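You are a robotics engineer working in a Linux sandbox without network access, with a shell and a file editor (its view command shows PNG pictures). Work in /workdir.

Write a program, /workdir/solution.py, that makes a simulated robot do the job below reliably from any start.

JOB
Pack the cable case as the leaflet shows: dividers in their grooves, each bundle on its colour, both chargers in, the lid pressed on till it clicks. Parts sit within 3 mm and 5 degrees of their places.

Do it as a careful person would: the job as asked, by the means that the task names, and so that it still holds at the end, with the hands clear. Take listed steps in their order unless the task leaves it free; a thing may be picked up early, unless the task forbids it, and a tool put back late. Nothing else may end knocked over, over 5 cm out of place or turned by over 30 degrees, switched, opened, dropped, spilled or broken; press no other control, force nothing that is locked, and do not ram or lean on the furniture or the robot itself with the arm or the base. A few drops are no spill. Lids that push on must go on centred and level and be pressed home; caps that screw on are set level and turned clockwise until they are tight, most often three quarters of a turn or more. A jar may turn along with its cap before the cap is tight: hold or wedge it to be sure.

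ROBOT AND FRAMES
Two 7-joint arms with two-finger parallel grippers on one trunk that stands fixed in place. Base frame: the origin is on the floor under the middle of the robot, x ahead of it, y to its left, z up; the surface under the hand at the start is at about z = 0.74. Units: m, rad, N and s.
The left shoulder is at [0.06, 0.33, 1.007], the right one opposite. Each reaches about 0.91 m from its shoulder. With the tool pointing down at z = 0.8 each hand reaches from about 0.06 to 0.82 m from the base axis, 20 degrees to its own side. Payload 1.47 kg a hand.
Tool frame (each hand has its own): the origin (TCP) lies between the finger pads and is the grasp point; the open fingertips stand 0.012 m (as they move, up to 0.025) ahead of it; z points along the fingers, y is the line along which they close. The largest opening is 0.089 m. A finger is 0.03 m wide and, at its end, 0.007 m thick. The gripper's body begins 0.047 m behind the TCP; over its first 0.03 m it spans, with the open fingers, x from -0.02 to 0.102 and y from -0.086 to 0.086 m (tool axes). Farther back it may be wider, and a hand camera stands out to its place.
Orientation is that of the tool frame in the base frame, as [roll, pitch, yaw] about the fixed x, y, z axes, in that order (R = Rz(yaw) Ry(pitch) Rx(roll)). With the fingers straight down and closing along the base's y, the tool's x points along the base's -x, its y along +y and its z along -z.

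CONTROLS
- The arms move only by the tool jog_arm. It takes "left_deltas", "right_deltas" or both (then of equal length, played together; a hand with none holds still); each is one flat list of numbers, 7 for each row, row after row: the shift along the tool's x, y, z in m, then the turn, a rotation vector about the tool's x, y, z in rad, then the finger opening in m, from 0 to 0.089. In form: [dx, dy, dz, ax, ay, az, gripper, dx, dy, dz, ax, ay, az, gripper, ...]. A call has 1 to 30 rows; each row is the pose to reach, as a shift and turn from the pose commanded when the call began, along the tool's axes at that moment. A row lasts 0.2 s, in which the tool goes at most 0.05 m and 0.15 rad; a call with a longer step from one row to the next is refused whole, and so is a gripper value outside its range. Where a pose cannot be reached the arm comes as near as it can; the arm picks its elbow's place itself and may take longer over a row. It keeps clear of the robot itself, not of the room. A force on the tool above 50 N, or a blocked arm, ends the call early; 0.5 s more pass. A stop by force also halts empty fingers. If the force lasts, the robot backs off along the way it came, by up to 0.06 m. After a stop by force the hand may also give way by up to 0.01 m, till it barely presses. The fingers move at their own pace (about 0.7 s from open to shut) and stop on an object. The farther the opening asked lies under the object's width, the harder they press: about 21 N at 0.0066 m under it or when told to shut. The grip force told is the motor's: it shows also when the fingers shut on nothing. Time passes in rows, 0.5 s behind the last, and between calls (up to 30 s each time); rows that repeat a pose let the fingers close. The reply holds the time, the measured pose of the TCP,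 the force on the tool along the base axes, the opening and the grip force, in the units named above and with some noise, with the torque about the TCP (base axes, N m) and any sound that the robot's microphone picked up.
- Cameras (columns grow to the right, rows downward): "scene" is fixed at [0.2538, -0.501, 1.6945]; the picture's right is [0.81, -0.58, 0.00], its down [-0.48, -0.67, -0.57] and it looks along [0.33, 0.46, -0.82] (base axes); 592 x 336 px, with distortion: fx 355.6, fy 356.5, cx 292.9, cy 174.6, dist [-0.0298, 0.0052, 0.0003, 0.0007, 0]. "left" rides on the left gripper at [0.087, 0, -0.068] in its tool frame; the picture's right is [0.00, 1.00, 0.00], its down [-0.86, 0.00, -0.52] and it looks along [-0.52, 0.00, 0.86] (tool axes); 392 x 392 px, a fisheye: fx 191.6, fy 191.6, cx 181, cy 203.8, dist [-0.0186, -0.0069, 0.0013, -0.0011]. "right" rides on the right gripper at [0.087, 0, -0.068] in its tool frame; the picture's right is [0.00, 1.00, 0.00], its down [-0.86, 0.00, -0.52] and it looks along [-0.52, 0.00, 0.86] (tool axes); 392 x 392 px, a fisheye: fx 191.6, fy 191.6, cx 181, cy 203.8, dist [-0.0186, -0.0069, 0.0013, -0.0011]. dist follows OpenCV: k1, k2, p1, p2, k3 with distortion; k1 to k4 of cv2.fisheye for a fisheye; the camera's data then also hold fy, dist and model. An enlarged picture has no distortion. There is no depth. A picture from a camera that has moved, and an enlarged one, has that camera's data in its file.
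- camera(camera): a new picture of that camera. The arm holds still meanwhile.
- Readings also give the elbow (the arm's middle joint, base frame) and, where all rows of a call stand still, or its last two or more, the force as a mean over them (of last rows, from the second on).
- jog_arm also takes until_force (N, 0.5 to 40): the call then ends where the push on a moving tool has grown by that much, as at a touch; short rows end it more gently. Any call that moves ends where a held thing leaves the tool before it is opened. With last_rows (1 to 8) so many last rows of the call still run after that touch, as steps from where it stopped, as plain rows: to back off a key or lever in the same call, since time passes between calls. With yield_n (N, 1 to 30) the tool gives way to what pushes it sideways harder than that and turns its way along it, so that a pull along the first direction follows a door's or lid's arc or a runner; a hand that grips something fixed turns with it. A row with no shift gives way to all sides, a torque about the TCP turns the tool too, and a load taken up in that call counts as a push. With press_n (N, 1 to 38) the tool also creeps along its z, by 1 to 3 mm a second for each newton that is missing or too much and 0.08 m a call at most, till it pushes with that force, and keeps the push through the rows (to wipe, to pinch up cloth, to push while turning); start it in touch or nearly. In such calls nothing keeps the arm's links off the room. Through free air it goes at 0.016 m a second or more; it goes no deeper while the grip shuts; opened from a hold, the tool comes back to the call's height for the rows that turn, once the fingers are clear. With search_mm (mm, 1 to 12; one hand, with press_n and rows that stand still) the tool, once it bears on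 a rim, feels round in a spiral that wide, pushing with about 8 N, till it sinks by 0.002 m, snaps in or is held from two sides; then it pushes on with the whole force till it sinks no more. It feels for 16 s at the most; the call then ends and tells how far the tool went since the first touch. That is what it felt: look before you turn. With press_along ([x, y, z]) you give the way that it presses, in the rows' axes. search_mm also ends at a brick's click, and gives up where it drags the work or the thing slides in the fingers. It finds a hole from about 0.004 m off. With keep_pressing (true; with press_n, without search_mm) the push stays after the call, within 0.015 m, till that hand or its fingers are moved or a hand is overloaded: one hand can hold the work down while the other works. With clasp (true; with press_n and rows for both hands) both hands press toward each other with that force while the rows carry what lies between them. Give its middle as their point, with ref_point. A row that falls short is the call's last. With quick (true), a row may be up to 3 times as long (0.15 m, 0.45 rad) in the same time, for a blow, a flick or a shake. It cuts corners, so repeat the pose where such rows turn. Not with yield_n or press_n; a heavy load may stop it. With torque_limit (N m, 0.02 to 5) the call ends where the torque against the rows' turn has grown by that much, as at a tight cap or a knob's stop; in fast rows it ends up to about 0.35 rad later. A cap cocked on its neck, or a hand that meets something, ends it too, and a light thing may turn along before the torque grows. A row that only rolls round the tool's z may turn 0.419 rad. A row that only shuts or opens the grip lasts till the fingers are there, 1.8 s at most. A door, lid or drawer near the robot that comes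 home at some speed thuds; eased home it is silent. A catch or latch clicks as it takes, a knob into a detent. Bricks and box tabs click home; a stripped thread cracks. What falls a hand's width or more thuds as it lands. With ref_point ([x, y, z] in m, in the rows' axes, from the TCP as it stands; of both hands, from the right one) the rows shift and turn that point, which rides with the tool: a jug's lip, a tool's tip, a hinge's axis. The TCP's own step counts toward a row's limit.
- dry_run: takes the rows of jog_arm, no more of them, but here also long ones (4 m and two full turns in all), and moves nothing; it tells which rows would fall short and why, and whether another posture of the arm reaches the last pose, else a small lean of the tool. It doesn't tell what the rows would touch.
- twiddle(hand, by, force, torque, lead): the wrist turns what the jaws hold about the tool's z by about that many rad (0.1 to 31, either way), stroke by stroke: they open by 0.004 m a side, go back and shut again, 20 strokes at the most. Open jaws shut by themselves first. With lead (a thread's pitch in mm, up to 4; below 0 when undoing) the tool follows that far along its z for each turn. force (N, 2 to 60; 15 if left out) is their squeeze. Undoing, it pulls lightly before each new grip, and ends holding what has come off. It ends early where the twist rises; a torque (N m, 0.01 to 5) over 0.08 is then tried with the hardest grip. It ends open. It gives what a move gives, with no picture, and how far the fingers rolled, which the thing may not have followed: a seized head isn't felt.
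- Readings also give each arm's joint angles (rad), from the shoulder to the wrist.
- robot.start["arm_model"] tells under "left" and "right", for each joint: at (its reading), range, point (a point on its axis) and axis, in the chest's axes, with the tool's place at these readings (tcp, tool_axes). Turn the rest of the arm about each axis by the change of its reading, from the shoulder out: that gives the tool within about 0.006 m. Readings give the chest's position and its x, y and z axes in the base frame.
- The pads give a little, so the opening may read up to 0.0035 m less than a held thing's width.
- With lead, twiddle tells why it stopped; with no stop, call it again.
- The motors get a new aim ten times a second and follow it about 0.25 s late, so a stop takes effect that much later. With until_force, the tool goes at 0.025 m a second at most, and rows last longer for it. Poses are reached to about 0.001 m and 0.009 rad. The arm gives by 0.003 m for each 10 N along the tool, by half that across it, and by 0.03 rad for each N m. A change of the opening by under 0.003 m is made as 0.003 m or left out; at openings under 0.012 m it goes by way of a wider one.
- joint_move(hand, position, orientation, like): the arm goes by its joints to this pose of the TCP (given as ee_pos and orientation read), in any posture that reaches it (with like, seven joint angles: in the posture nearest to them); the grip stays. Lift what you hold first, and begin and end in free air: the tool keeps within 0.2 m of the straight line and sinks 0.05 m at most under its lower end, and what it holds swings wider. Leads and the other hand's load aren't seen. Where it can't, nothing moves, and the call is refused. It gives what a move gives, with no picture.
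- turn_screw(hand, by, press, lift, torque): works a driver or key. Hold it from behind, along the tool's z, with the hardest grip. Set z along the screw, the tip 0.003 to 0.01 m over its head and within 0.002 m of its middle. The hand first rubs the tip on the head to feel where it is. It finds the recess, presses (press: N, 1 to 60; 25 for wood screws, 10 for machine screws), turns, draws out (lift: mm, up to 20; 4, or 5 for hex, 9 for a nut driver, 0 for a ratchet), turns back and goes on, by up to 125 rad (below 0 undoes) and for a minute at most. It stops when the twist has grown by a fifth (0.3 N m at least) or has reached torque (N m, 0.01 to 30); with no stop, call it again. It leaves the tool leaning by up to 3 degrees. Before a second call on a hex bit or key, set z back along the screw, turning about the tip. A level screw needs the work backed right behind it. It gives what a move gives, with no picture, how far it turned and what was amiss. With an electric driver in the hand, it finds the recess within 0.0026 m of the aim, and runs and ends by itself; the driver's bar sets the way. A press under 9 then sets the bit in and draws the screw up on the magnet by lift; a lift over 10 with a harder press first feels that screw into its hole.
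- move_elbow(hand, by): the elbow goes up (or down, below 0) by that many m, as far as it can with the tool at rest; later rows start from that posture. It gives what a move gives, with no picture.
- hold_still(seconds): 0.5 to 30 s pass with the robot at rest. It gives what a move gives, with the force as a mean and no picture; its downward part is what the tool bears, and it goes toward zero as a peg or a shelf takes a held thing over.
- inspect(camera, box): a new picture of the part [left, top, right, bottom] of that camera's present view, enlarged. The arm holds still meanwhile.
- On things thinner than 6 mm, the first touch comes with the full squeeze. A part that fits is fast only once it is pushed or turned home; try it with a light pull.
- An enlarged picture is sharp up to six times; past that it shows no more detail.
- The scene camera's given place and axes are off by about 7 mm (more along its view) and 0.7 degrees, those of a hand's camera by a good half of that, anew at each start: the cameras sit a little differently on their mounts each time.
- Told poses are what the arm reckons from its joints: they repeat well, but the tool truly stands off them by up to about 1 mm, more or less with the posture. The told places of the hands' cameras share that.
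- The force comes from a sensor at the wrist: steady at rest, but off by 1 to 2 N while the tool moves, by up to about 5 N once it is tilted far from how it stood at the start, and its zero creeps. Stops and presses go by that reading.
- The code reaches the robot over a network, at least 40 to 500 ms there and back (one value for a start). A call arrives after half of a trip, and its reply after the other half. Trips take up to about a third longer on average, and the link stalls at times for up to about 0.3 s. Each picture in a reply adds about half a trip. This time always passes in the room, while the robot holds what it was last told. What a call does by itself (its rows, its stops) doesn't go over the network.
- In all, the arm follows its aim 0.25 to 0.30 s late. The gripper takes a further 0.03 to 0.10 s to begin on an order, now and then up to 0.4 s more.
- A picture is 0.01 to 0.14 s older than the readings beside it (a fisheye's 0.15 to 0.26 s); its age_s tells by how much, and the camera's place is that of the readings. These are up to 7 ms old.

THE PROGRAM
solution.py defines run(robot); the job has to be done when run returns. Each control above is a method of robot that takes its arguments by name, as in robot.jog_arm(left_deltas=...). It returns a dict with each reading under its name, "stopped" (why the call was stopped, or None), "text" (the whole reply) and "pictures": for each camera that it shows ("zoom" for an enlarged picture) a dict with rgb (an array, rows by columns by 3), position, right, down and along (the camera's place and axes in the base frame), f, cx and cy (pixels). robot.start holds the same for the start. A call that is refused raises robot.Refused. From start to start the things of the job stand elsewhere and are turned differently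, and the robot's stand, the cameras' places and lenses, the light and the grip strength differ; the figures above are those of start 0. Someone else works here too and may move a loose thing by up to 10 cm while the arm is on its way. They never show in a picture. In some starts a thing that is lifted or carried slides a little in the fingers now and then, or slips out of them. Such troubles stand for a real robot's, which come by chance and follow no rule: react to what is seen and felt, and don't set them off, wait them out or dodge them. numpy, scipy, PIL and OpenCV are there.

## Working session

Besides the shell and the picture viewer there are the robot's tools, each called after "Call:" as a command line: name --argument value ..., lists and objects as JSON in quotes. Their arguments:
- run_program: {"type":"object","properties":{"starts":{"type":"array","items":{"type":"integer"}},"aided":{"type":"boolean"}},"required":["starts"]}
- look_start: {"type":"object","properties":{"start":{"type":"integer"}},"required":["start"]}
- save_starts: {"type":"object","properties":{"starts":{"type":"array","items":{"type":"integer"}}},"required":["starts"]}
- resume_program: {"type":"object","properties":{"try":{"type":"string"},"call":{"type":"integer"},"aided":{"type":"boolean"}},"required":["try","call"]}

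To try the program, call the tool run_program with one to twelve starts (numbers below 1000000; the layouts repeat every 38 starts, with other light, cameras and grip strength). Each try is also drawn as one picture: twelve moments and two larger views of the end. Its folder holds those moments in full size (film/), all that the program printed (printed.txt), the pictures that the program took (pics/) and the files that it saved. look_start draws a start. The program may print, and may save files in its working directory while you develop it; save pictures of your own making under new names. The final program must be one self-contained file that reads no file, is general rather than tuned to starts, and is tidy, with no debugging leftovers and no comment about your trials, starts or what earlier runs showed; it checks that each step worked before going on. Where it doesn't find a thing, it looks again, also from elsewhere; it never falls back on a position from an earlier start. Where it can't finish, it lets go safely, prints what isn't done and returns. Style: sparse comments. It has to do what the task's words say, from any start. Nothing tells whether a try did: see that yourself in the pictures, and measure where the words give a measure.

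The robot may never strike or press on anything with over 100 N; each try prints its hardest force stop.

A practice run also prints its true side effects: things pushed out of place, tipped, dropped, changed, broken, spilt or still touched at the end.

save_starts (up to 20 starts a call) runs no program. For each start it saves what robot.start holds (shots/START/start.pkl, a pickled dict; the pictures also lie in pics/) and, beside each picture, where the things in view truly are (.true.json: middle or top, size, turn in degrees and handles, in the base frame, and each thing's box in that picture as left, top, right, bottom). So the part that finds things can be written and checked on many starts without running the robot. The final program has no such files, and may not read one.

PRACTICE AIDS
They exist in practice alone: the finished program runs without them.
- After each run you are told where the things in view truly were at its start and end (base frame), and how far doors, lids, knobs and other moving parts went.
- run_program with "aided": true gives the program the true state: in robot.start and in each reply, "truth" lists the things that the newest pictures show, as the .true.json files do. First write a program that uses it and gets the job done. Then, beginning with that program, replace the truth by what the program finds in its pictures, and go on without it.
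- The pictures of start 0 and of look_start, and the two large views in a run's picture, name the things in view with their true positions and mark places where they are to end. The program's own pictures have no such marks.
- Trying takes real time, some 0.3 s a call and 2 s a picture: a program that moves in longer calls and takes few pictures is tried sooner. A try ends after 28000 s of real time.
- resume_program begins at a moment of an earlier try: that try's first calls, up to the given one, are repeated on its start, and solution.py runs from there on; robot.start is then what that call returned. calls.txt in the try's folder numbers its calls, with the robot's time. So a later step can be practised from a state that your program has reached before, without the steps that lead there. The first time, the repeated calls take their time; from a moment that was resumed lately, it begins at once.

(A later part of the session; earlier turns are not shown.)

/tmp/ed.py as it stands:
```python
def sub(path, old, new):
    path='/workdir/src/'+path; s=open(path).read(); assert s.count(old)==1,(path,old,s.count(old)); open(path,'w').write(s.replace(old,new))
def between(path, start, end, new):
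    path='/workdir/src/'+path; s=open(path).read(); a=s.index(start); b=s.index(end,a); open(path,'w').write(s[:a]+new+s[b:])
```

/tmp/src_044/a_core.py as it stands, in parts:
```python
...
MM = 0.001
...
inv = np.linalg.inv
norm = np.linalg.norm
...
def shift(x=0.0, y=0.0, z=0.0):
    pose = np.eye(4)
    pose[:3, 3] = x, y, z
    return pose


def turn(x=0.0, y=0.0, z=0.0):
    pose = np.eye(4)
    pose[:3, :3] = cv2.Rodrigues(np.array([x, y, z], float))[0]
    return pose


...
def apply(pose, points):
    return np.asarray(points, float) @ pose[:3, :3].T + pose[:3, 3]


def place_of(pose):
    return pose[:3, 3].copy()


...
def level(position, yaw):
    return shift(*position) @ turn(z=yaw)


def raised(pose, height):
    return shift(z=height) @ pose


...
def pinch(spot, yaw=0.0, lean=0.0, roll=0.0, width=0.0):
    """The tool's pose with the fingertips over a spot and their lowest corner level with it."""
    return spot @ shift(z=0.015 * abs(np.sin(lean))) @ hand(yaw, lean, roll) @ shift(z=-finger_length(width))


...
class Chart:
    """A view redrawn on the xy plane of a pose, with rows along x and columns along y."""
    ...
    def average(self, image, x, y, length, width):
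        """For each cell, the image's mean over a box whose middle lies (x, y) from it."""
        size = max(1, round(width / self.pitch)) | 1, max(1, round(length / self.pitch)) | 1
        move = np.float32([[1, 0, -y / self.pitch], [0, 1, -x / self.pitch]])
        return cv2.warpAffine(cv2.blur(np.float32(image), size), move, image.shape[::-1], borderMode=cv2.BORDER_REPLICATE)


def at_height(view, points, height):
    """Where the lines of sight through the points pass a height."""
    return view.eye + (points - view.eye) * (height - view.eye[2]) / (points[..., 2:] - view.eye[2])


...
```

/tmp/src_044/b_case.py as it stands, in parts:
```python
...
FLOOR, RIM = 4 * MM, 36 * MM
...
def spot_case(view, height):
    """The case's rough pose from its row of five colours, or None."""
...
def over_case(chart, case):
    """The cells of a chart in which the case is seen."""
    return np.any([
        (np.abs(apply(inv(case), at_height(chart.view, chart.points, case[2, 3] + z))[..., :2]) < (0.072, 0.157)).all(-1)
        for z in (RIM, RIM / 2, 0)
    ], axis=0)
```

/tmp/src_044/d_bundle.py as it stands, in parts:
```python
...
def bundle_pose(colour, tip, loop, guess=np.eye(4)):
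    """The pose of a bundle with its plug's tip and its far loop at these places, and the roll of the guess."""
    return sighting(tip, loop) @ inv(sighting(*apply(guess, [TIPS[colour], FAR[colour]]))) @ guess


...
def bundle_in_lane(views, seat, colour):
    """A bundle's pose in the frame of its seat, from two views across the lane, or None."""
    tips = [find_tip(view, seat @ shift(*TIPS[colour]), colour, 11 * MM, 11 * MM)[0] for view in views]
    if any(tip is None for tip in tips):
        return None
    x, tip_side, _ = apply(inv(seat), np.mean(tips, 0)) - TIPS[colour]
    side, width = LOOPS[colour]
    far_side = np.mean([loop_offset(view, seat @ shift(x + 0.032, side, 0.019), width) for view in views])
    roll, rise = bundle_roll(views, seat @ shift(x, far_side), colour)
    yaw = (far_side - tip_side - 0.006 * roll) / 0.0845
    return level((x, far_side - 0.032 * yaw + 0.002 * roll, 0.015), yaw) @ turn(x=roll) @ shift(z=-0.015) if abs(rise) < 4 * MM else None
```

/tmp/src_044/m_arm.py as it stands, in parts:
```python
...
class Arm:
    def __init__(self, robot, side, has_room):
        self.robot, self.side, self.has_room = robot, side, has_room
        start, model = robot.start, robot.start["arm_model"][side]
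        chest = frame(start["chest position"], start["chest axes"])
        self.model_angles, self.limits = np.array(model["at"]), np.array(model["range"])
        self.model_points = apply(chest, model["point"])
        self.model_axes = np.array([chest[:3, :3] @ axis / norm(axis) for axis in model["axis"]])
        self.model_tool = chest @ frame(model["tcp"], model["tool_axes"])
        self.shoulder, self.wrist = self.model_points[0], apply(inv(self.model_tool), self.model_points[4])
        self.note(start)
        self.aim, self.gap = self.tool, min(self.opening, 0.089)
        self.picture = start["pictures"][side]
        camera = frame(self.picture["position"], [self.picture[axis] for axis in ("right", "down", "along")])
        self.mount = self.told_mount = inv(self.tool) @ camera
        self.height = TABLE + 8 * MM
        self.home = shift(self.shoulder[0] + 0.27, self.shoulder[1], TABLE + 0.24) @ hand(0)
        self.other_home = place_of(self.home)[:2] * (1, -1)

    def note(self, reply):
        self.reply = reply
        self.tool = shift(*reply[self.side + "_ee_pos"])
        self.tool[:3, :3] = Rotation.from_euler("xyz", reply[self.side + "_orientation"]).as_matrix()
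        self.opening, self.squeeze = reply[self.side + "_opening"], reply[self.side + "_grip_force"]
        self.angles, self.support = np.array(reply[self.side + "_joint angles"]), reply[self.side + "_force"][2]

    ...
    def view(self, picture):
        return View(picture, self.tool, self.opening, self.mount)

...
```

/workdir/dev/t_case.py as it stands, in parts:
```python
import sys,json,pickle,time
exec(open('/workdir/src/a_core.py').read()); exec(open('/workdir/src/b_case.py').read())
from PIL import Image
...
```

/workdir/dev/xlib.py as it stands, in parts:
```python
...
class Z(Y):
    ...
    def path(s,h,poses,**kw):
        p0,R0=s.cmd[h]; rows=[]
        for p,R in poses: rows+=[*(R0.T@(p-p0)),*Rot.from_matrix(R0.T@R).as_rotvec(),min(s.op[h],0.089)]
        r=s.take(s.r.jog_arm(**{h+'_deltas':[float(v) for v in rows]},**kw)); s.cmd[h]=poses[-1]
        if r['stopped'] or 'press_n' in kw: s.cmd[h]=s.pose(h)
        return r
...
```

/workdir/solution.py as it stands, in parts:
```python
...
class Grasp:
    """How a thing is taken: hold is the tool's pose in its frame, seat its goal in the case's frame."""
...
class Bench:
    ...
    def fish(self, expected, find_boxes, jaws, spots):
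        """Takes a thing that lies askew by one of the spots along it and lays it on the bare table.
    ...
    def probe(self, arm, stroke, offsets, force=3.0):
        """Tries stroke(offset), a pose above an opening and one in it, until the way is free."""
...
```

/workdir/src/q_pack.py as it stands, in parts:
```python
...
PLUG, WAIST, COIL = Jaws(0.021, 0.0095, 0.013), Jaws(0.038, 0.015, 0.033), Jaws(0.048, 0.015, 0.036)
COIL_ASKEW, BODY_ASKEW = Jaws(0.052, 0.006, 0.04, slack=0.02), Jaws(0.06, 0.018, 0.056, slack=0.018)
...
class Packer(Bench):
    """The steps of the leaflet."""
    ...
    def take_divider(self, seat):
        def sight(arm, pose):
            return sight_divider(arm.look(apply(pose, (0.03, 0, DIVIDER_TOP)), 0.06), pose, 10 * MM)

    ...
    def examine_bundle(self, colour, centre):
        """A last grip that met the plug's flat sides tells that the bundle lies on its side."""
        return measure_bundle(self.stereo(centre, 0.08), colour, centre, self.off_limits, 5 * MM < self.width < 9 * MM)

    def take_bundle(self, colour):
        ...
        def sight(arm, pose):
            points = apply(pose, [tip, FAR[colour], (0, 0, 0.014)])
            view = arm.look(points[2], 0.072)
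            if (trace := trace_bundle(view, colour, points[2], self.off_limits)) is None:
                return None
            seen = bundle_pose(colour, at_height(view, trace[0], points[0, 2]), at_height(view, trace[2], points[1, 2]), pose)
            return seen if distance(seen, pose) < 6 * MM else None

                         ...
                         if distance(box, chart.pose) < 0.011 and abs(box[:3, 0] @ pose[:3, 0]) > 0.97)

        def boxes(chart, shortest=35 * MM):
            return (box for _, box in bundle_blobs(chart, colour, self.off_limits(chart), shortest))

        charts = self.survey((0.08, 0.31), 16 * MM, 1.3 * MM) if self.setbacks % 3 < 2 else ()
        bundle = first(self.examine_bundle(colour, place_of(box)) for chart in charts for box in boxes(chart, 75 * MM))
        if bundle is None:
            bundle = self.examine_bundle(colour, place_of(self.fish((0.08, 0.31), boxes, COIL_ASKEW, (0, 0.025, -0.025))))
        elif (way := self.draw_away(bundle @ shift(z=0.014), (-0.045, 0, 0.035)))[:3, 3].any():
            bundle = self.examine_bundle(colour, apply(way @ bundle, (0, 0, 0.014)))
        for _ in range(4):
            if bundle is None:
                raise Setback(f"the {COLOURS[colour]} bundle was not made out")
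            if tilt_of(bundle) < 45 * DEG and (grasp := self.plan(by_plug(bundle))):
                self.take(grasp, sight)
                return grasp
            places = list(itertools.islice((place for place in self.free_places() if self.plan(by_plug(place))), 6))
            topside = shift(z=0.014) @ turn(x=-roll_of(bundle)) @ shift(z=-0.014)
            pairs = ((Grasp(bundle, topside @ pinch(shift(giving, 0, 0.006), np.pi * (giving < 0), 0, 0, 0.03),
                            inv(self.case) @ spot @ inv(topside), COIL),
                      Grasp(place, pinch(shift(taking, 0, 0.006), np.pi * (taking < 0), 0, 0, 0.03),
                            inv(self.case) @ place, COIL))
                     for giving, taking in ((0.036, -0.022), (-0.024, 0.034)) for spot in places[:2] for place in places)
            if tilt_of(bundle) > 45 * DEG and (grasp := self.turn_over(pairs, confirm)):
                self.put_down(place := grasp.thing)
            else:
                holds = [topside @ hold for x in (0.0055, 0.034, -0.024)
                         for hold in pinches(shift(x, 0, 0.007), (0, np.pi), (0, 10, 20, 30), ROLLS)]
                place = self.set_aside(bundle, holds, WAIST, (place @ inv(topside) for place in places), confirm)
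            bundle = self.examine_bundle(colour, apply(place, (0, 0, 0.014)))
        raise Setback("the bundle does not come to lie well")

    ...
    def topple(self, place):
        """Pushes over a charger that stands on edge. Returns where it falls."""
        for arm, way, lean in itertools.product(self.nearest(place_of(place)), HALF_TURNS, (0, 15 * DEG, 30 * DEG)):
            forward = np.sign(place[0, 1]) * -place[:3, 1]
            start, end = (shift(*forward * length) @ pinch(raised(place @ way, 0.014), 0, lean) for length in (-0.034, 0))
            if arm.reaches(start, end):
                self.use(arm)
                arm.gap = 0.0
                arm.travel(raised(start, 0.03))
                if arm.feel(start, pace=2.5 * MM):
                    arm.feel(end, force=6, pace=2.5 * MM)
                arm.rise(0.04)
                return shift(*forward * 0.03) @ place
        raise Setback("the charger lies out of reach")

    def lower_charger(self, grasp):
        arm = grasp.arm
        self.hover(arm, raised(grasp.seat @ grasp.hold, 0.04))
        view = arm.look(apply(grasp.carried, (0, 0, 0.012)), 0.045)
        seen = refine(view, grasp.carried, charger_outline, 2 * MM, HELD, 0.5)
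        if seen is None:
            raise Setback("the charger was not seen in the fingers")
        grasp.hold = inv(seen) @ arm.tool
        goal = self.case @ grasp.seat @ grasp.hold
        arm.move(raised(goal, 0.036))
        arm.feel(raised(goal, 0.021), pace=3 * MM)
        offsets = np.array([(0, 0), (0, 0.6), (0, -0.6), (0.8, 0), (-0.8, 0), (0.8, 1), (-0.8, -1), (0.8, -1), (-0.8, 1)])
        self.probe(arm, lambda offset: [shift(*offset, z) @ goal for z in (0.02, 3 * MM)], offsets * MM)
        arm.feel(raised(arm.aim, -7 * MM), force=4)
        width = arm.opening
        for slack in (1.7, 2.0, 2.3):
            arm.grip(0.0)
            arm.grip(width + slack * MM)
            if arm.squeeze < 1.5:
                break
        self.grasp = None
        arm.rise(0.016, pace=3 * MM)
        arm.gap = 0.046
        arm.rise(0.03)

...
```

```bash
cd /workdir; python3 - <<'EOF'
import sys,re; sys.path.insert(0,'/tmp')
from ed import *
sub('a_core.py', '''        return cv2.warpAffine(cv2.blur(np.float32(image), size), move, image.shape[::-1], borderMode=cv2.BORDER_REPLICATE)
''', '''        means = cv2.blur(np.float32(image), size)
        return cv2.warpAffine(means, move, image.shape[::-1], borderMode=cv2.BORDER_REPLICATE)
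''')
sub('b_case.py', '''    return np.any([
        (np.abs(apply(inv(case), at_height(chart.view, chart.points, case[2, 3] + z))[..., :2]) < (0.072, 0.157)).all(-1)
        for z in (RIM, RIM / 2, 0)
    ], axis=0)
''', '''    layers = apply(inv(case), [at_height(chart.view, chart.points, case[2, 3] + z) for z in (RIM, RIM / 2, 0)])
    return (np.abs(layers[..., :2]) < (0.072, 0.157)).all(-1).any(0)
''')
sub('d_bundle.py', '''    yaw = (far_side - tip_side - 0.006 * roll) / 0.0845
    return level((x, far_side - 0.032 * yaw + 0.002 * roll, 0.015), yaw) @ turn(x=roll) @ shift(z=-0.015) if abs(rise) < 4 * MM else None
''', '''    if abs(rise) >= 4 * MM:
        return None
    yaw = (far_side - tip_side - 0.006 * roll) / 0.0845
    return level((x, far_side - 0.032 * yaw + 0.002 * roll, 0.015), yaw) @ turn(x=roll) @ shift(z=-0.015)
''')
sub('q_pack.py', '''            seen = bundle_pose(colour, at_height(view, trace[0], points[0, 2]), at_height(view, trace[2], points[1, 2]), pose)
''', '''            plug, far_loop = at_height(view, trace[0], points[0, 2]), at_height(view, trace[2], points[1, 2])
            seen = bundle_pose(colour, plug, far_loop, pose)
''')
sub('q_pack.py', '''            bundle = self.examine_bundle(colour, place_of(self.fish((0.08, 0.31), boxes, COIL_ASKEW, (0, 0.025, -0.025))))
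''', '''            place = self.fish((0.08, 0.31), boxes, COIL_ASKEW, (0, 0.025, -0.025))
            bundle = self.examine_bundle(colour, place_of(place))
''')
sub('q_pack.py', '''            pairs = ((Grasp(bundle, topside @ pinch(shift(giving, 0, 0.006), np.pi * (giving < 0), 0, 0, 0.03),
                            inv(self.case) @ spot @ inv(topside), COIL),
                      Grasp(place, pinch(shift(taking, 0, 0.006), np.pi * (taking < 0), 0, 0, 0.03),
                            inv(self.case) @ place, COIL))
                     for giving, taking in ((0.036, -0.022), (-0.024, 0.034)) for spot in places[:2] for place in places)
''', '''            pairs = ((Grasp(bundle, topside @ by_loop(giving), inv(self.case) @ spot @ inv(topside), COIL),
                      Grasp(place, by_loop(taking), inv(self.case) @ place, COIL))
                     for giving, taking in ((0.036, -0.022), (-0.024, 0.034))
                     for spot in places[:2] for place in places)
''')
sub('q_pack.py', '''        def sight(arm, pose):
            points = apply(pose, [tip''', '''        def by_loop(x):
            return pinch(shift(x, 0, 0.006), np.pi * (x < 0), width=0.03)

        def sight(arm, pose):
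            points = apply(pose, [tip''')
sub('q_pack.py', '''            start, end = (shift(*forward * length) @ pinch(raised(place @ way, 0.014), 0, lean) for length in (-0.034, 0))
''', '''            end = pinch(raised(place @ way, 0.014), 0, lean)
            start = shift(*-0.034 * forward) @ end
''')
sub('q_pack.py', '''        offsets = np.array([(0, 0), (0, 0.6), (0, -0.6), (0.8, 0), (-0.8, 0), (0.8, 1), (-0.8, -1), (0.8, -1), (-0.8, 1)])
        self.probe(arm, lambda offset: [shift(*offset, z) @ goal for z in (0.02, 3 * MM)], offsets * MM)
''', '''        offsets = [(0, 0), (0, 0.6), (0, -0.6), (0.8, 0), (-0.8, 0), (0.8, 1), (-0.8, -1), (0.8, -1), (-0.8, 1)]
        self.probe(arm, lambda offset: [shift(*offset, z) @ goal for z in (0.02, 3 * MM)], np.array(offsets) * MM)
''')
s=open('/workdir/src/m_arm.py').read().replace('self.note(','self.take_in(').replace('def note(','def take_in('); open('/workdir/src/m_arm.py','w').write(s)
EOF
sed -i 's/\.note(/.take_in(/g' dev/run.py dev/resume.py
grep -n "tool is None\|\.model\b" src/*.py; ./build.sh; awk 'length>120{print FILENAME":"FNR": "length}' src/*.py; cat > /tmp/t71.py <<'EOF'
import pickle,numpy as np,importlib.util,sys
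spec=importlib.util.spec_from_file_location('s','/workdir/solution.py'); m=importlib.util.module_from_spec(spec); spec.loader.exec_module(m)
st=pickle.load(open('/workdir/shots/46/start.pkl','rb'))
class R: start=st
j=m.Packer(R); a=j.arms[0]; v=a.view(a.picture); c=m.spot_case(v,a.height); print(c)
ch=m.Chart(v,m.raised(c,0.016),0.27,0.28,0.002); o=m.over_case(ch,c); print(o.shape,o.sum()*4e-6)
EOF
python3 /tmp/t71.py; head -5 runs/043_start38/calls.txt
```

```text
src/a_core.py:158:        self.model, self.dist = picture.get("model"), np.array(picture.get("dist", []), float)
src/a_core.py:168:        if self.model == "fisheye":
src/a_core.py:182:        if self.model == "fisheye":
src/a_core.py:184:        if self.tool is None:
2002 solution.py
[[1.    0.    0.    0.594]
 [0.    1.    0.    0.046]
 [0.    0.    1.    0.748]
 [0.    0.    0.    1.   ]]
(270, 280) 0.056327999999999996
1 3.5 s joint_move
2 7.0 s joint_move
3 9.9 s joint_move
4 11.5 s jog_arm
5 11.5 s camera
```

```bash
cd /workdir; python3 - <<'EOF'
import sys,re; sys.path.insert(0,'/tmp')
from ed import *
sub('a_core.py', '''        if self.tool is None:
            return seen
''','')
EOF
./build.sh; python3 /tmp/t71.py | tail -1; cp -r src /tmp/src_051; cp solution.py /tmp/sol_051.py
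```

```text
2000 solution.py
(270, 280) 0.056327999999999996
```

Call:
run_program --starts '[100,101,102,103,104,105,106,107,108,109]'

```text
start 100: the program ran to its end; ended at 1271 s after 746 calls; force stops 0; side effects: none; picture: runs/051_start100/film.png
truly, at the start (base frame, m): case divider middle [0.56, -0.24, 0.766], turned -90.0 degrees; case divider middle [0.596, -0.24, 0.766], turned -90.0 degrees; case divider middle [0.632, -0.24, 0.766], turned -90.0 degrees; case divider middle [0.668, -0.24, 0.766], turned -90.0 degrees; cable bundle middle [0.745, 0.309, 0.761], turned -168.0 degrees; cable bundle middle [0.755, 0.39, 0.761], turned -2.0 degrees; cable bundle middle [0.583, 0.417, 0.757], turned 82.0 degrees; cable bundle middle [0.562, 0.315, 0.761], turned 1.0 degrees; cable bundle middle [0.766, 0.252, 0.761], turned 0.0 degrees; travel charger middle [0.783, -0.214, 0.759], turned -157.0 degrees; travel charger middle [0.713, -0.217, 0.759], turned 7.0 degrees; case lid middle [0.768, 0.04, 0.762], turned -90.0 degrees; cable case middle [0.595, 0.04, 0.766], turned -90.0 degrees; orange t-shirt middle [0.587, -0.485, 0.767], its own corners (two of the hem, then the upper outer ends) [[0.578, -0.524, 0.746], [0.596, -0.538, 0.745], [0.678, -0.492, 0.746], [0.508, -0.581, 0.745]], the middle of its top edge [0.538, -0.481, 0.745], 25% lying open
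truly, at the end (base frame, m): case divider middle [0.607, 0.148, 0.767], turned 179.0 degrees; case divider middle [0.606, 0.103, 0.767], turned 179.0 degrees; case divider middle [0.604, 0.011, 0.767], turned 179.0 degrees; case divider middle [0.605, 0.057, 0.767], turned 179.0 degrees; cable bundle middle [0.608, 0.172, 0.765], turned -3.0 degrees; cable bundle middle [0.606, 0.126, 0.765], turned 0.0 degrees; cable bundle middle [0.606, 0.081, 0.765], turned -2.0 degrees; cable bundle middle [0.604, 0.034, 0.765], turned -1.0 degrees; cable bundle middle [0.604, -0.011, 0.765], turned -2.0 degrees; travel charger middle [0.572, -0.07, 0.763], turned -91.0 degrees; travel charger middle [0.635, -0.071, 0.763], turned 89.0 degrees; case lid middle [0.605, 0.045, 0.791], turned -91.0 degrees; orange t-shirt middle [0.587, -0.485, 0.767], its own corners (two of the hem, then the upper outer ends) [[0.578, -0.524, 0.746], [0.596, -0.538, 0.745], [0.678, -0.492, 0.746], [0.508, -0.581, 0.745]], the middle of its top edge [0.538, -0.481, 0.745], 25% lying open; laundry basket middle [0.6, -0.492, 0.76], turned -90.0 degrees
set_divider: the divider did not find its second groove
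set_divider: the divider is not down in its grooves
lay_bundle: the bundle is not in its lane

start 101: the program ran to its end; ended at 854 s after 546 calls; force stops 0; side effects: none; picture: runs/051_start101/film.png
truly, at the start (base frame, m): case divider middle [0.51, -0.29, 0.766], turned -90.0 degrees; case divider middle [0.546, -0.29, 0.766], turned -90.0 degrees; case divider middle [0.582, -0.29, 0.766], turned -90.0 degrees; case divider middle [0.618, -0.29, 0.766], turned -90.0 degrees; cable bundle middle [0.76, 0.334, 0.761], turned 125.0 degrees; cable bundle middle [0.637, 0.36, 0.761], turned -176.0 degrees; cable bundle middle [0.518, 0.32, 0.761], turned 133.0 degrees; cable bundle middle [0.561, 0.225, 0.761], turned -5.0 degrees; cable bundle middle [0.716, 0.202, 0.761], turned 0.0 degrees; travel charger middle [0.686, -0.225, 0.759], turned -87.0 degrees; travel charger middle [0.682, -0.344, 0.759], turned -163.0 degrees; case lid middle [0.718, -0.01, 0.762], turned -90.0 degrees; cable case middle [0.544, -0.01, 0.766], turned -90.0 degrees; green work board middle [0.628, -0.01, 0.75], turned -90.0 degrees
truly, at the end (base frame, m): case divider middle [0.551, 0.093, 0.767], turned 180.0 degrees; case divider middle [0.551, 0.002, 0.767], turned 180.0 degrees; case divider middle [0.551, -0.044, 0.767], turned 180.0 degrees; case divider middle [0.551, 0.047, 0.767], turned 180.0 degrees; cable bundle middle [0.552, 0.117, 0.765], turned -1.0 degrees; cable bundle middle [0.551, 0.071, 0.765], turned 1.0 degrees; cable bundle middle [0.55, 0.024, 0.765], turned 2.0 degrees; cable bundle middle [0.551, -0.021, 0.765], turned 0.0 degrees; cable bundle middle [0.551, -0.067, 0.765], turned -2.0 degrees; travel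 charger middle [0.521, -0.126, 0.763], turned -90.0 degrees; travel charger middle [0.582, -0.126, 0.763], turned 90.0 degrees; case lid middle [0.551, -0.01, 0.791], turned -90.0 degrees; orange t-shirt middle [0.537, -0.535, 0.767], its own corners (two of the hem, then the upper outer ends) [[0.528, -0.574, 0.746], [0.546, -0.588, 0.745], [0.628, -0.542, 0.746], [0.458, -0.631, 0.745]], the middle of its top edge [0.488, -0.531, 0.745], 25% lying open; laundry basket middle [0.55, -0.542, 0.76], turned -90.0 degrees; cable case middle [0.551, -0.01, 0.766], turned -90.0 degrees

start 102: the program ran to its end; ended at 1049 s after 636 calls; force stops 1, the hardest at 50 N; side effects: none; picture: runs/051_start102/film.png
truly, at the start (base frame, m): case divider middle [0.51, -0.24, 0.766], turned -90.0 degrees; case divider middle [0.546, -0.24, 0.766], turned -90.0 degrees; case divider middle [0.582, -0.24, 0.766], turned -90.0 degrees; case divider middle [0.618, -0.24, 0.766], turned -90.0 degrees; cable bundle middle [0.604, 0.399, 0.759], turned -121.0 degrees; cable bundle middle [0.686, 0.428, 0.757], turned -94.0 degrees; cable bundle middle [0.514, 0.399, 0.759], turned -90.0 degrees; cable bundle middle [0.561, 0.275, 0.761], turned -5.0 degrees; cable bundle middle [0.716, 0.252, 0.761], turned 0.0 degrees; travel charger middle [0.68, -0.216, 0.759], turned -42.0 degrees; travel charger middle [0.763, -0.251, 0.759], turned -174.0 degrees; case lid middle [0.718, 0.04, 0.762], turned -90.0 degrees; cable case middle [0.545, 0.04, 0.766], turned -90.0 degrees; green work board middle [0.628, 0.04, 0.75], turned -90.0 degrees; orange t-shirt middle [0.537, -0.485, 0.767], its own corners (two of the hem, then the upper outer ends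) [[0.528, -0.524, 0.746], [0.546, -0.538, 0.745], [0.628, -0.492, 0.746], [0.458, -0.581, 0.745]], the middle of its top edge [0.488, -0.481, 0.745], 25% lying open
truly, at the end (base frame, m): case divider middle [0.552, 0.144, 0.767], turned 179.0 degrees; case divider middle [0.551, 0.098, 0.767], turned 179.0 degrees; case divider middle [0.55, 0.006, 0.767], turned 179.0 degrees; case divider middle [0.55, 0.052, 0.767], turned 179.0 degrees; cable bundle middle [0.553, 0.168, 0.765], turned -2.0 degrees; cable bundle middle [0.552, 0.121, 0.765], turned 1.0 degrees; cable bundle middle [0.551, 0.076, 0.765], turned 1.0 degrees; cable bundle middle [0.55, 0.029, 0.765], turned -1.0 degrees; cable bundle middle [0.549, -0.016, 0.765], turned -3.0 degrees; travel charger middle [0.58, -0.076, 0.763], turned 89.0 degrees; travel charger middle [0.518, -0.074, 0.763], turned -91.0 degrees; case lid middle [0.55, 0.041, 0.791], turned -91.0 degrees; orange t-shirt middle [0.537, -0.485, 0.767], its own corners (two of the hem, then the upper outer ends) [[0.528, -0.524, 0.746], [0.546, -0.538, 0.745], [0.628, -0.492, 0.746], [0.458, -0.581, 0.745]], the middle of its top edge [0.488, -0.481, 0.745], 25% lying open; laundry basket middle [0.55, -0.492, 0.76], turned -90.0 degrees; cable case middle [0.55, 0.041, 0.766], turned -91.0 degrees
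calibrate: the views of the case disagree
lay_bundle: the left arm fell short

start 103: the program ran to its end; ended at 837 s after 556 calls; force stops 0; side effects: none; picture: runs/051_start103/film.png
truly, at the start (base frame, m): case divider middle [0.56, -0.29, 0.766], turned -90.0 degrees; case divider middle [0.596, -0.29, 0.766], turned -90.0 degrees; case divider middle [0.632, -0.29, 0.766], turned -90.0 degrees; case divider middle [0.668, -0.29, 0.766], turned -90.0 degrees; cable bundle middle [0.766, 0.271, 0.761], turned 3.0 degrees; cable bundle middle [0.702, 0.368, 0.758], turned -89.0 degrees; cable bundle middle [0.606, 0.31, 0.761], turned 6.0 degrees; cable bundle middle [0.611, 0.225, 0.761], turned -5.0 degrees; cable bundle middle [0.824, 0.372, 0.758], turned -85.0 degrees; travel charger middle [0.716, -0.247, 0.759], turned -78.0 degrees; travel charger middle [0.811, -0.291, 0.759], turned 111.0 degrees; case lid middle [0.768, -0.01, 0.762], turned -90.0 degrees; cable case middle [0.594, -0.01, 0.766], turned -90.0 degrees; green work board middle [0.678, -0.01, 0.75], turned -90.0 degrees
truly, at the end (base frame, m): case divider middle [0.601, 0.091, 0.767], turned 179.0 degrees; case divider middle [0.601, 0.045, 0.767], turned 179.0 degrees; case divider middle [0.601, -0.001, 0.767], turned 179.0 degrees; case divider middle [0.6, -0.047, 0.767], turned 179.0 degrees; cable bundle middle [0.602, 0.114, 0.765], turned -2.0 degrees; cable bundle middle [0.601, 0.069, 0.765], turned 1.0 degrees; cable bundle middle [0.6, 0.022, 0.765], turned 2.0 degrees; cable bundle middle [0.601, -0.024, 0.765], turned 0.0 degrees; cable bundle middle [0.6, -0.069, 0.765], turned -2.0 degrees; travel charger middle [0.569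, -0.128, 0.763], turned -90.0 degrees; travel charger middle [0.631, -0.129, 0.763], turned 90.0 degrees; case lid middle [0.6, -0.012, 0.791], turned -91.0 degrees; orange t-shirt middle [0.587, -0.535, 0.767], its own corners (two of the hem, then the upper outer ends) [[0.578, -0.574, 0.746], [0.596, -0.588, 0.745], [0.678, -0.542, 0.746], [0.508, -0.631, 0.745]], the middle of its top edge [0.538, -0.531, 0.745], 25% lying open; laundry basket middle [0.6, -0.542, 0.76], turned -90.0 degrees

start 104: the program ran to its end; ended at 1232 s after 704 calls; force stops 0; side effects: none; picture: runs/051_start104/film.png
truly, at the start (base frame, m): case divider middle [0.51, -0.19, 0.766], turned -90.0 degrees; case divider middle [0.546, -0.19, 0.766], turned -90.0 degrees; case divider middle [0.582, -0.19, 0.766], turned -90.0 degrees; case divider middle [0.618, -0.19, 0.766], turned -90.0 degrees; cable bundle middle [0.716, 0.371, 0.761], turned 3.0 degrees; cable bundle middle [0.567, 0.319, 0.761], turned 140.0 degrees; cable bundle middle [0.719, 0.473, 0.757], turned -37.0 degrees; cable bundle middle [0.544, 0.519, 0.752], turned 178.0 degrees; cable bundle middle [0.716, 0.302, 0.761], turned 0.0 degrees; travel charger middle [0.73, -0.143, 0.759], turned 137.0 degrees; travel charger middle [0.766, -0.219, 0.759], turned -118.0 degrees; case lid middle [0.718, 0.09, 0.762], turned -90.0 degrees; cable case middle [0.545, 0.09, 0.766], turned -90.0 degrees; green work board middle [0.628, 0.09, 0.75], turned -90.0 degrees; orange t-shirt middle [0.537, -0.435, 0.767], its own corners (two of the hem, then the upper outer ends) [[0.528, -0.474, 0.746], [0.546, -0.488, 0.745], [0.628, -0.442, 0.746], [0.458, -0.531, 0.745]], the middle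 of its top edge [0.488, -0.431, 0.745], 25% lying open; laundry basket middle [0.55, -0.442, 0.76], turned -90.0 degrees
truly, at the end (base frame, m): case divider middle [0.551, 0.195, 0.767], turned -1.0 degrees; case divider middle [0.55, 0.15, 0.767], turned 179.0 degrees; case divider middle [0.549, 0.104, 0.767], turned 179.0 degrees; case divider middle [0.549, 0.058, 0.767], turned 179.0 degrees; cable bundle middle [0.551, 0.218, 0.765], turned -1.0 degrees; cable bundle middle [0.55, 0.173, 0.765], turned 0.0 degrees; cable bundle middle [0.549, 0.127, 0.765], turned 1.0 degrees; cable bundle middle [0.549, 0.081, 0.765], turned 0.0 degrees; cable bundle middle [0.548, 0.036, 0.765], turned -2.0 degrees; travel charger middle [0.516, -0.023, 0.763], turned -91.0 degrees; travel charger middle [0.579, -0.024, 0.763], turned 89.0 degrees; case lid middle [0.549, 0.093, 0.791], turned -91.0 degrees; orange t-shirt middle [0.537, -0.435, 0.767], its own corners (two of the hem, then the upper outer ends) [[0.528, -0.474, 0.746], [0.546, -0.488, 0.745], [0.628, -0.442, 0.746], [0.458, -0.531, 0.745]], the middle of its top edge [0.488, -0.431, 0.745], 25% lying open; laundry basket middle [0.55, -0.442, 0.76], turned -90.0 degrees; cable case middle [0.549, 0.093, 0.766], turned -91.0 degrees
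lay_bundle: the fingers met something
lay_bundle: it is no longer where it was

start 105: the program ran to its end; ended at 867 s after 592 calls; force stops 0; side effects: none; picture: runs/051_start105/film.png
truly, at the start (base frame, m): case divider middle [0.51, -0.29, 0.766], turned -90.0 degrees; case divider middle [0.546, -0.29, 0.766], turned -90.0 degrees; case divider middle [0.582, -0.29, 0.766], turned -90.0 degrees; case divider middle [0.618, -0.29, 0.766], turned -90.0 degrees; cable bundle middle [0.716, 0.271, 0.761], turned 3.0 degrees; cable bundle middle [0.702, 0.371, 0.759], turned 28.0 degrees; cable bundle middle [0.535, 0.37, 0.758], turned -47.0 degrees; cable bundle middle [0.517, 0.236, 0.761], turned -122.0 degrees; cable bundle middle [0.716, 0.202, 0.761], turned 0.0 degrees; travel charger middle [0.751, -0.248, 0.759], turned 158.0 degrees; travel charger middle [0.442, -0.236, 0.756], turned 122.0 degrees; case lid middle [0.716, 0.005, 0.762], turned 87.0 degrees; cable case middle [0.544, -0.01, 0.766], turned -90.0 degrees; green work board middle [0.628, -0.01, 0.75], turned -90.0 degrees; orange t-shirt middle [0.537, -0.535, 0.767], its own corners (two of the hem, then the upper outer ends) [[0.528, -0.574, 0.746], [0.546, -0.588, 0.745], [0.628, -0.542, 0.746], [0.458, -0.631, 0.745]], the middle of its top edge [0.488, -0.531, 0.745], 25% lying open
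truly, at the end (base frame, m): case divider middle [0.552, 0.092, 0.767], turned 180.0 degrees; case divider middle [0.551, -0.001, 0.767], turned 180.0 degrees; case divider middle [0.551, -0.047, 0.767], turned 180.0 degrees; case divider middle [0.551, 0.045, 0.767], turned 180.0 degrees; cable bundle middle [0.552, 0.115, 0.765], turned -1.0 degrees; cable bundle middle [0.551, 0.066, 0.765], turned -3.0 degrees; cable bundle middle [0.55, 0.024, 0.765], turned 2.0 degrees; cable bundle middle [0.55, -0.024, 0.765], turned 0.0 degrees; cable bundle middle [0.55, -0.069, 0.765], turned -1.0 degrees; travel charger middle [0.52, -0.128, 0.763], turned -91.0 degrees; travel charger middle [0.582, -0.128, 0.763], turned 90.0 degrees; case lid middle [0.551, -0.012, 0.791], turned 90.0 degrees; orange t-shirt middle [0.537, -0.535, 0.767], its own corners (two of the hem, then the upper outer ends) [[0.528, -0.574, 0.746], [0.546, -0.588, 0.745], [0.628, -0.542, 0.746], [0.458, -0.631, 0.745]], the middle of its top edge [0.488, -0.531, 0.745], 25% lying open; laundry basket middle [0.55, -0.542, 0.76], turned -90.0 degrees; cable case middle [0.551, -0.012, 0.766], turned -90.0 degrees
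fit_lid: the right arm stopped in row 4 (right hand): the held thing left the tool; the commanded pose is now the measured one

start 106: the program ran to its end; ended at 1074 s after 557 calls; force stops 0; side effects: none; picture: runs/051_start106/film.png
truly, at the start (base frame, m): case divider middle [0.56, -0.34, 0.766], turned -90.0 degrees; case divider middle [0.596, -0.34, 0.766], turned -90.0 degrees; case divider middle [0.632, -0.34, 0.766], turned -90.0 degrees; case divider middle [0.668, -0.34, 0.766], turned -90.0 degrees; cable bundle middle [0.766, 0.221, 0.761], turned 3.0 degrees; cable bundle middle [0.755, 0.29, 0.761], turned -2.0 degrees; cable bundle middle [0.626, 0.305, 0.759], turned -46.0 degrees; cable bundle middle [0.611, 0.175, 0.761], turned -5.0 degrees; cable bundle middle [0.766, 0.152, 0.761], turned 0.0 degrees; travel charger middle [0.77, -0.281, 0.759], turned 148.0 degrees; travel charger middle [0.763, -0.365, 0.759], turned 63.0 degrees; case lid middle [0.768, -0.06, 0.762], turned -90.0 degrees; cable case middle [0.594, -0.06, 0.766], turned -90.0 degrees
truly, at the end (base frame, m): case divider middle [0.602, 0.045, 0.767], turned 180.0 degrees; case divider middle [0.603, -0.001, 0.767], turned 179.0 degrees; case divider middle [0.602, -0.047, 0.767], turned 179.0 degrees; case divider middle [0.601, -0.093, 0.767], turned 179.0 degrees; cable bundle middle [0.603, 0.068, 0.765], turned -2.0 degrees; cable bundle middle [0.602, 0.022, 0.765], turned 1.0 degrees; cable bundle middle [0.601, -0.023, 0.765], turned -1.0 degrees; cable bundle middle [0.601, -0.069, 0.765], turned 0.0 degrees; cable bundle middle [0.601, -0.115, 0.765], turned -1.0 degrees; travel charger middle [0.57, -0.174, 0.763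], turned -91.0 degrees; travel charger middle [0.633, -0.174, 0.763], turned 89.0 degrees; case lid middle [0.602, -0.058, 0.791], turned -91.0 degrees; orange t-shirt middle [0.587, -0.585, 0.767], its own corners (two of the hem, then the upper outer ends) [[0.578, -0.624, 0.746], [0.596, -0.638, 0.745], [0.678, -0.592, 0.746], [0.508, -0.681, 0.745]], the middle of its top edge [0.538, -0.581, 0.745], 25% lying open; cable case middle [0.602, -0.058, 0.766], turned -91.0 degrees; laundry basket middle [0.6, -0.592, 0.76], turned -90.0 degrees

start 107: the program ran to its end; ended at 923 s after 599 calls; force stops 0; side effects: none; picture: runs/051_start107/film.png
truly, at the start (base frame, m): case divider middle [0.51, -0.34, 0.766], turned -90.0 degrees; case divider middle [0.546, -0.34, 0.766], turned -90.0 degrees; case divider middle [0.582, -0.34, 0.766], turned -90.0 degrees; case divider middle [0.618, -0.34, 0.766], turned -90.0 degrees; cable bundle middle [0.716, 0.221, 0.761], turned 3.0 degrees; cable bundle middle [0.668, 0.331, 0.757], turned -128.0 degrees; cable bundle middle [0.546, 0.293, 0.761], turned -31.0 degrees; cable bundle middle [0.542, 0.196, 0.761], turned 6.0 degrees; cable bundle middle [0.716, 0.152, 0.761], turned 0.0 degrees; travel charger middle [0.725, -0.276, 0.759], turned 138.0 degrees; travel charger middle [0.705, -0.367, 0.759], turned 111.0 degrees; case lid middle [0.718, -0.06, 0.762], turned -90.0 degrees; cable case middle [0.544, -0.06, 0.766], turned -90.0 degrees; green work board middle [0.628, -0.06, 0.75], turned -90.0 degrees
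truly, at the end (base frame, m): case divider middle [0.55, 0.042, 0.767], turned 180.0 degrees; case divider middle [0.55, -0.004, 0.767], turned 180.0 degrees; case divider middle [0.55, -0.096, 0.767], turned 180.0 degrees; case divider middle [0.55, -0.05, 0.767], turned 180.0 degrees; cable bundle middle [0.55, 0.065, 0.765], turned -1.0 degrees; cable bundle middle [0.551, 0.019, 0.765], turned 1.0 degrees; cable bundle middle [0.55, -0.027, 0.765], turned 2.0 degrees; cable bundle middle [0.55, -0.073, 0.765], turned 0.0 degrees; cable bundle middle [0.55, -0.119, 0.765], turned -2.0 degrees; travel charger middle [0.52, -0.177, 0.763], turned -90.0 degrees; travel charger middle [0.582, -0.178, 0.763], turned 90.0 degrees; case lid middle [0.55, -0.062, 0.791], turned -90.0 degrees; orange t-shirt middle [0.537, -0.585, 0.767], its own corners (two of the hem, then the upper outer ends) [[0.528, -0.624, 0.746], [0.546, -0.638, 0.745], [0.628, -0.592, 0.746], [0.458, -0.681, 0.745]], the middle of its top edge [0.488, -0.581, 0.745], 25% lying open; cable case middle [0.55, -0.062, 0.766], turned -90.0 degrees; laundry basket middle [0.55, -0.592, 0.76], turned -90.0 degrees
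seat_charger: the charger was not seen in the fingers
fit_lid: the lid was not seen in the fingers

start 108: the program ran to its end; ended at 981 s after 567 calls; force stops 0; side effects: none; picture: runs/051_start108/film.png
truly, at the start (base frame, m): case divider middle [0.511, -0.34, 0.766], turned -90.0 degrees; case divider middle [0.547, -0.34, 0.766], turned -90.0 degrees; case divider middle [0.583, -0.34, 0.766], turned -90.0 degrees; case divider middle [0.619, -0.34, 0.766], turned -90.0 degrees; cable bundle middle [0.715, 0.221, 0.761], turned 3.0 degrees; cable bundle middle [0.69, 0.33, 0.757], turned -106.0 degrees; cable bundle middle [0.548, 0.312, 0.758], turned -53.0 degrees; cable bundle middle [0.518, 0.152, 0.761], turned 13.0 degrees; cable bundle middle [0.715, 0.152, 0.761], turned 0.0 degrees; travel charger middle [0.446, -0.332, 0.756], turned 2.0 degrees; travel charger middle [0.69, -0.375, 0.759], turned 143.0 degrees; case lid middle [0.718, -0.06, 0.762], turned -90.0 degrees; orange t-shirt middle [0.537, -0.585, 0.767], its own corners (two of the hem, then the upper outer ends) [[0.528, -0.624, 0.746], [0.546, -0.638, 0.745], [0.628, -0.592, 0.746], [0.458, -0.681, 0.745]], the middle of its top edge [0.489, -0.581, 0.745], 25% lying open; laundry basket middle [0.55, -0.592, 0.76], turned -90.0 degrees; cable case middle [0.545, -0.06, 0.766], turned -90.0 degrees; blue flannel middle [0.757, -0.54, 0.762], its own corners [[0.772, -0.57, 0.743], [0.748, -0.655, 0.752], [0.817, -0.602, 0.743], [0.736, -0.447, 0.745]], 26% lying open
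truly, at the end (base frame, m): case divider middle [0.55, 0.042, 0.767], turned 180.0 degrees; case divider middle [0.55, -0.05, 0.767], turned 180.0 degrees; case divider middle [0.55, -0.095, 0.767], turned 180.0 degrees; case divider middle [0.55, -0.004, 0.767], turned 180.0 degrees; cable bundle middle [0.55, 0.066, 0.765], turned -1.0 degrees; cable bundle middle [0.55, 0.02, 0.765], turned 1.0 degrees; cable bundle middle [0.55, -0.027, 0.765], turned 2.0 degrees; cable bundle middle [0.55, -0.072, 0.765], turned 1.0 degrees; cable bundle middle [0.55, -0.118, 0.765], turned -1.0 degrees; travel charger middle [0.582, -0.177, 0.763], turned 90.0 degrees; travel charger middle [0.52, -0.177, 0.763], turned -90.0 degrees; case lid middle [0.55, -0.061, 0.791], turned -90.0 degrees; orange t-shirt middle [0.537, -0.585, 0.767], its own corners (two of the hem, then the upper outer ends) [[0.528, -0.624, 0.746], [0.546, -0.638, 0.745], [0.628, -0.592, 0.746], [0.458, -0.681, 0.745]], the middle of its top edge [0.489, -0.581, 0.745], 25% lying open; cable case middle [0.55, -0.061, 0.766], turned -90.0 degrees; laundry basket middle [0.55, -0.592, 0.76], turned -90.0 degrees

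start 109: the program ran to its end; ended at 1000 s after 642 calls; force stops 0; side effects: none; picture: runs/051_start109/film.png
truly, at the start (base frame, m): case divider middle [0.561, -0.34, 0.766], turned -90.0 degrees; case divider middle [0.597, -0.34, 0.766], turned -90.0 degrees; case divider middle [0.633, -0.34, 0.766], turned -90.0 degrees; case divider middle [0.669, -0.34, 0.766], turned -90.0 degrees; cable bundle middle [0.765, 0.221, 0.761], turned 3.0 degrees; cable bundle middle [0.711, 0.288, 0.761], turned 163.0 degrees; cable bundle middle [0.565, 0.298, 0.76], turned -50.0 degrees; cable bundle middle [0.629, 0.16, 0.761], turned -23.0 degrees; cable bundle middle [0.765, 0.152, 0.761], turned 0.0 degrees; travel charger middle [0.741, -0.32, 0.759], turned -166.0 degrees; travel charger middle [0.766, -0.385, 0.759], turned -85.0 degrees; case lid middle [0.768, -0.06, 0.762], turned -90.0 degrees; cable case middle [0.595, -0.06, 0.766], turned -90.0 degrees; green work board middle [0.678, -0.06, 0.75], turned -90.0 degrees; orange t-shirt middle [0.587, -0.585, 0.767], its own corners (two of the hem, then the upper outer ends) [[0.578, -0.624, 0.746], [0.596, -0.638, 0.745], [0.678, -0.592, 0.746], [0.508, -0.681, 0.745]], the middle of its top edge [0.539, -0.581, 0.745], 25% lying open; laundry basket middle [0.6, -0.592, 0.76], turned -90.0 degrees
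truly, at the end (base frame, m): case divider middle [0.601, 0.044, 0.767], turned 180.0 degrees; case divider middle [0.6, -0.002, 0.767], turned 180.0 degrees; case divider middle [0.6, -0.094, 0.767], turned 180.0 degrees; case divider middle [0.6, -0.049, 0.767], turned 180.0 degrees; cable bundle middle [0.601, 0.066, 0.765], turned -2.0 degrees; cable bundle middle [0.6, 0.021, 0.765], turned 1.0 degrees; cable bundle middle [0.6, -0.023, 0.765], turned 4.0 degrees; cable bundle middle [0.599, -0.071, 0.765], turned 0.0 degrees; cable bundle middle [0.6, -0.116, 0.765], turned -1.0 degrees; travel charger middle [0.569, -0.175, 0.763], turned -90.0 degrees; travel charger middle [0.631, -0.176, 0.763], turned 90.0 degrees; case lid middle [0.6, -0.06, 0.791], turned -90.0 degrees; orange t-shirt middle [0.587, -0.585, 0.767], its own corners (two of the hem, then the upper outer ends) [[0.578, -0.624, 0.746], [0.596, -0.638, 0.745], [0.678, -0.592, 0.746], [0.508, -0.681, 0.745]], the middle of its top edge [0.539, -0.581, 0.745], 25% lying open; cable case middle [0.6, -0.06, 0.766], turned -90.0 degrees; laundry basket middle [0.6, -0.592, 0.76], turned -90.0 degrees
set_divider: the right arm stopped in row 7 (right hand): the held thing left the tool; the commanded pose is now the measured one
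fit_lid: it is no longer where it was
fit_lid: the right arm stopped in row 10 (right hand): the held thing left the tool; the commanded pose is now the measured one
```

```bash
cd /workdir; ls runs/051_start102 runs/051_start102/pics | head -20; grep -v "jog_arm$\|joint_move$\|camera$\|inspect$" runs/051_start102/calls.txt | head -30 | cut -c1-200; cat > /tmp/chk.py <<'EOF'
import numpy as np,sys
def check(name, case, div, bun, cha):
    """mm positions; case yaw from the line through the dividers, bundles and chargers"""
    G=-35.1+46*np.arange(4); Ln=-57.9+46*np.arange(5)
    div=np.array(sorted(div,key=lambda p:p[1]),float); cha=np.array(sorted(cha),float); bun=np.array(bun[::-1],float)
    A=np.array([(0,0)]*2+[(0,g) for g in G]+[(-31,-116.3),(31,-116.3)]); B=np.vstack([case,case,div,cha])
    a=A-A.mean(0); b=B-B.mean(0); t=np.arctan2((a[:,0]*b[:,1]-a[:,1]*b[:,0]).sum(),(a*b).sum()); R=np.array([[np.cos(t),-np.sin(t)],[np.sin(t),np.cos(t)]])
    o=np.mean(B[:6]-A[:6]@R.T,0); f=lambda P:(P-o)@R
    e=f(bun[:,:2])-np.c_[0*Ln,Ln]; c=f(cha)-A[6:]; d=f(div)-A[2:6]
    print(name,'yaw %.1f'%np.degrees(t),'bundles',' '.join('(%.1f,%.1f,%.0f°)'%(*x,y-np.degrees(t)) for x,y in zip(e,bun[:,2])),'| worst bundle %.1f charger %.1f divider %.1f'%tuple(np.linalg.norm(v,axis=1).max() for v in (e,c,d)))
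EOF
python3 - <<'EOF'
exec(open('/tmp/chk.py').read())
check(100,(605,45),[(607,148),(606,103),(604,11),(605,57)],[(608,172,-3),(606,126,0),(606,81,-2),(604,34,-1),(604,-11,-2)],[(572,-70),(635,-71)])
check(101,(551,-10),[(551,93),(551,2),(551,-44),(551,47)],[(552,117,-1),(551,71,1),(550,24,2),(551,-21,0),(551,-67,-2)],[(521,-126),(582,-126)])
check(102,(550,41),[(552,144),(551,98),(550,6),(550,52)],[(553,168,-2),(552,121,1),(551,76,1),(550,29,-1),(549,-16,-3)],[(580,-76),(518,-74)])
check(103,(600,-12),[(601,91),(601,45),(601,-1),(600,-47)],[(602,114,-2),(601,69,1),(600,22,2),(601,-24,0),(600,-69,-2)],[(569,-128),(631,-129)])
check(104,(549,93),[(551,195),(550,150),(549,104),(549,58)],[(551,218,-1),(550,173,0),(549,127,1),(549,81,0),(548,36,-2)],[(516,-23),(579,-24)])
check(105,(551,-12),[(552,92),(551,-1),(551,-47),(551,45)],[(552,115,-1),(551,66,-3),(550,24,2),(550,-24,0),(550,-69,-1)],[(520,-128),(582,-128)])
check(106,(602,-58),[(602,45),(603,-1),(602,-47),(601,-93)],[(603,68,-2),(602,22,1),(601,-23,-1),(601,-69,0),(601,-115,-1)],[(570,-174),(633,-174)])
check(107,(550,-62),[(550,42),(550,-4),(550,-96),(550,-50)],[(550,65,-1),(551,19,1),(550,-27,2),(550,-73,0),(550,-119,-2)],[(520,-177),(582,-178)])
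check(108,(550,-61),[(550,42),(550,-50),(550,-95),(550,-4)],[(550,66,-1),(550,20,1),(550,-27,2),(550,-72,1),(550,-118,-1)],[(582,-177),(520,-177)])
check(109,(600,-60),[(601,44),(600,-2),(600,-94),(600,-49)],[(601,66,-2),(600,21,1),(600,-23,4),(599,-71,0),(600,-116,-1)],[(569,-175),(631,-176)])
EOF
```

```text
runs/051_start102:
calls.txt
film
film.png
pics
printed.txt
solution.py

runs/051_start102/pics:
000_left.json
000_left.png
000_right.json
000_right.png
000_scene.json
000_scene.png
007_left.json
007_left.png
010_left.json
010_left.png
014_left.json
437 739.1 s hold_still
439 741.6 s hold_still
441 744.6 s hold_still
100 yaw -0.9 bundles (-0.1,1.3,-1°) (-0.8,0.3,-0°) (0.5,1.3,-1°) (-0.2,0.3,1°) (1.1,0.4,-2°) | worst bundle 1.4 charger 0.8 divider 0.7
101 yaw 0.1 bundles (-0.2,0.5,-2°) (-0.1,0.5,-0°) (-1.0,-0.5,2°) (0.1,0.5,1°) (1.3,0.5,-1°) | worst bundle 1.3 charger 0.7 divider 0.7
102 yaw -0.8 bundles (-0.4,0.8,-2°) (-0.0,-0.2,-0°) (0.3,0.8,2°) (0.7,-0.2,2°) (1.1,0.9,-1°) | worst bundle 1.4 charger 0.9 divider 0.4
103 yaw -0.3 bundles (-0.1,0.8,-2°) (0.7,-0.2,0°) (-0.6,-0.2,2°) (0.2,0.8,1°) (0.9,-0.2,-2°) | worst bundle 0.9 charger 0.7 divider 0.6
104 yaw -0.9 bundles (-0.3,1.0,-1°) (0.0,-0.0,1°) (-0.7,-0.0,2°) (-0.4,0.0,1°) (-0.0,-1.0,-0°) | worst bundle 1.0 charger 0.6 divider 0.8
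105 yaw -0.2 bundles (-1.0,0.7,-1°) (-1.1,-0.3,0°) (-1.2,1.7,2°) (-0.3,-2.3,-3°) (0.6,0.7,-1°) | worst bundle 2.4 charger 0.3 divider 1.1
106 yaw -0.3 bundles (-0.6,0.8,-1°) (-0.8,0.8,0°) (-1.1,0.8,-1°) (-0.3,-0.2,1°) (0.5,-0.2,-2°) | worst bundle 1.3 charger 0.7 divider 0.8
107 yaw 0.2 bundles (-0.3,0.2,-2°) (-0.1,0.2,-0°) (0.0,0.2,2°) (1.2,0.2,1°) (0.4,0.2,-1°) | worst bundle 1.2 charger 0.8 divider 0.5
108 yaw 0.3 bundles (-0.4,0.7,-1°) (-0.2,0.7,1°) (0.1,-0.3,2°) (0.3,0.7,1°) (0.5,0.7,-1°) | worst bundle 0.8 charger 0.4 divider 0.9
109 yaw -0.2 bundles (0.1,1.3,-1°) (-1.1,0.3,0°) (-0.2,2.3,4°) (-0.4,0.3,1°) (0.5,-0.7,-2°) | worst bundle 2.3 charger 0.7 divider 0.8
```

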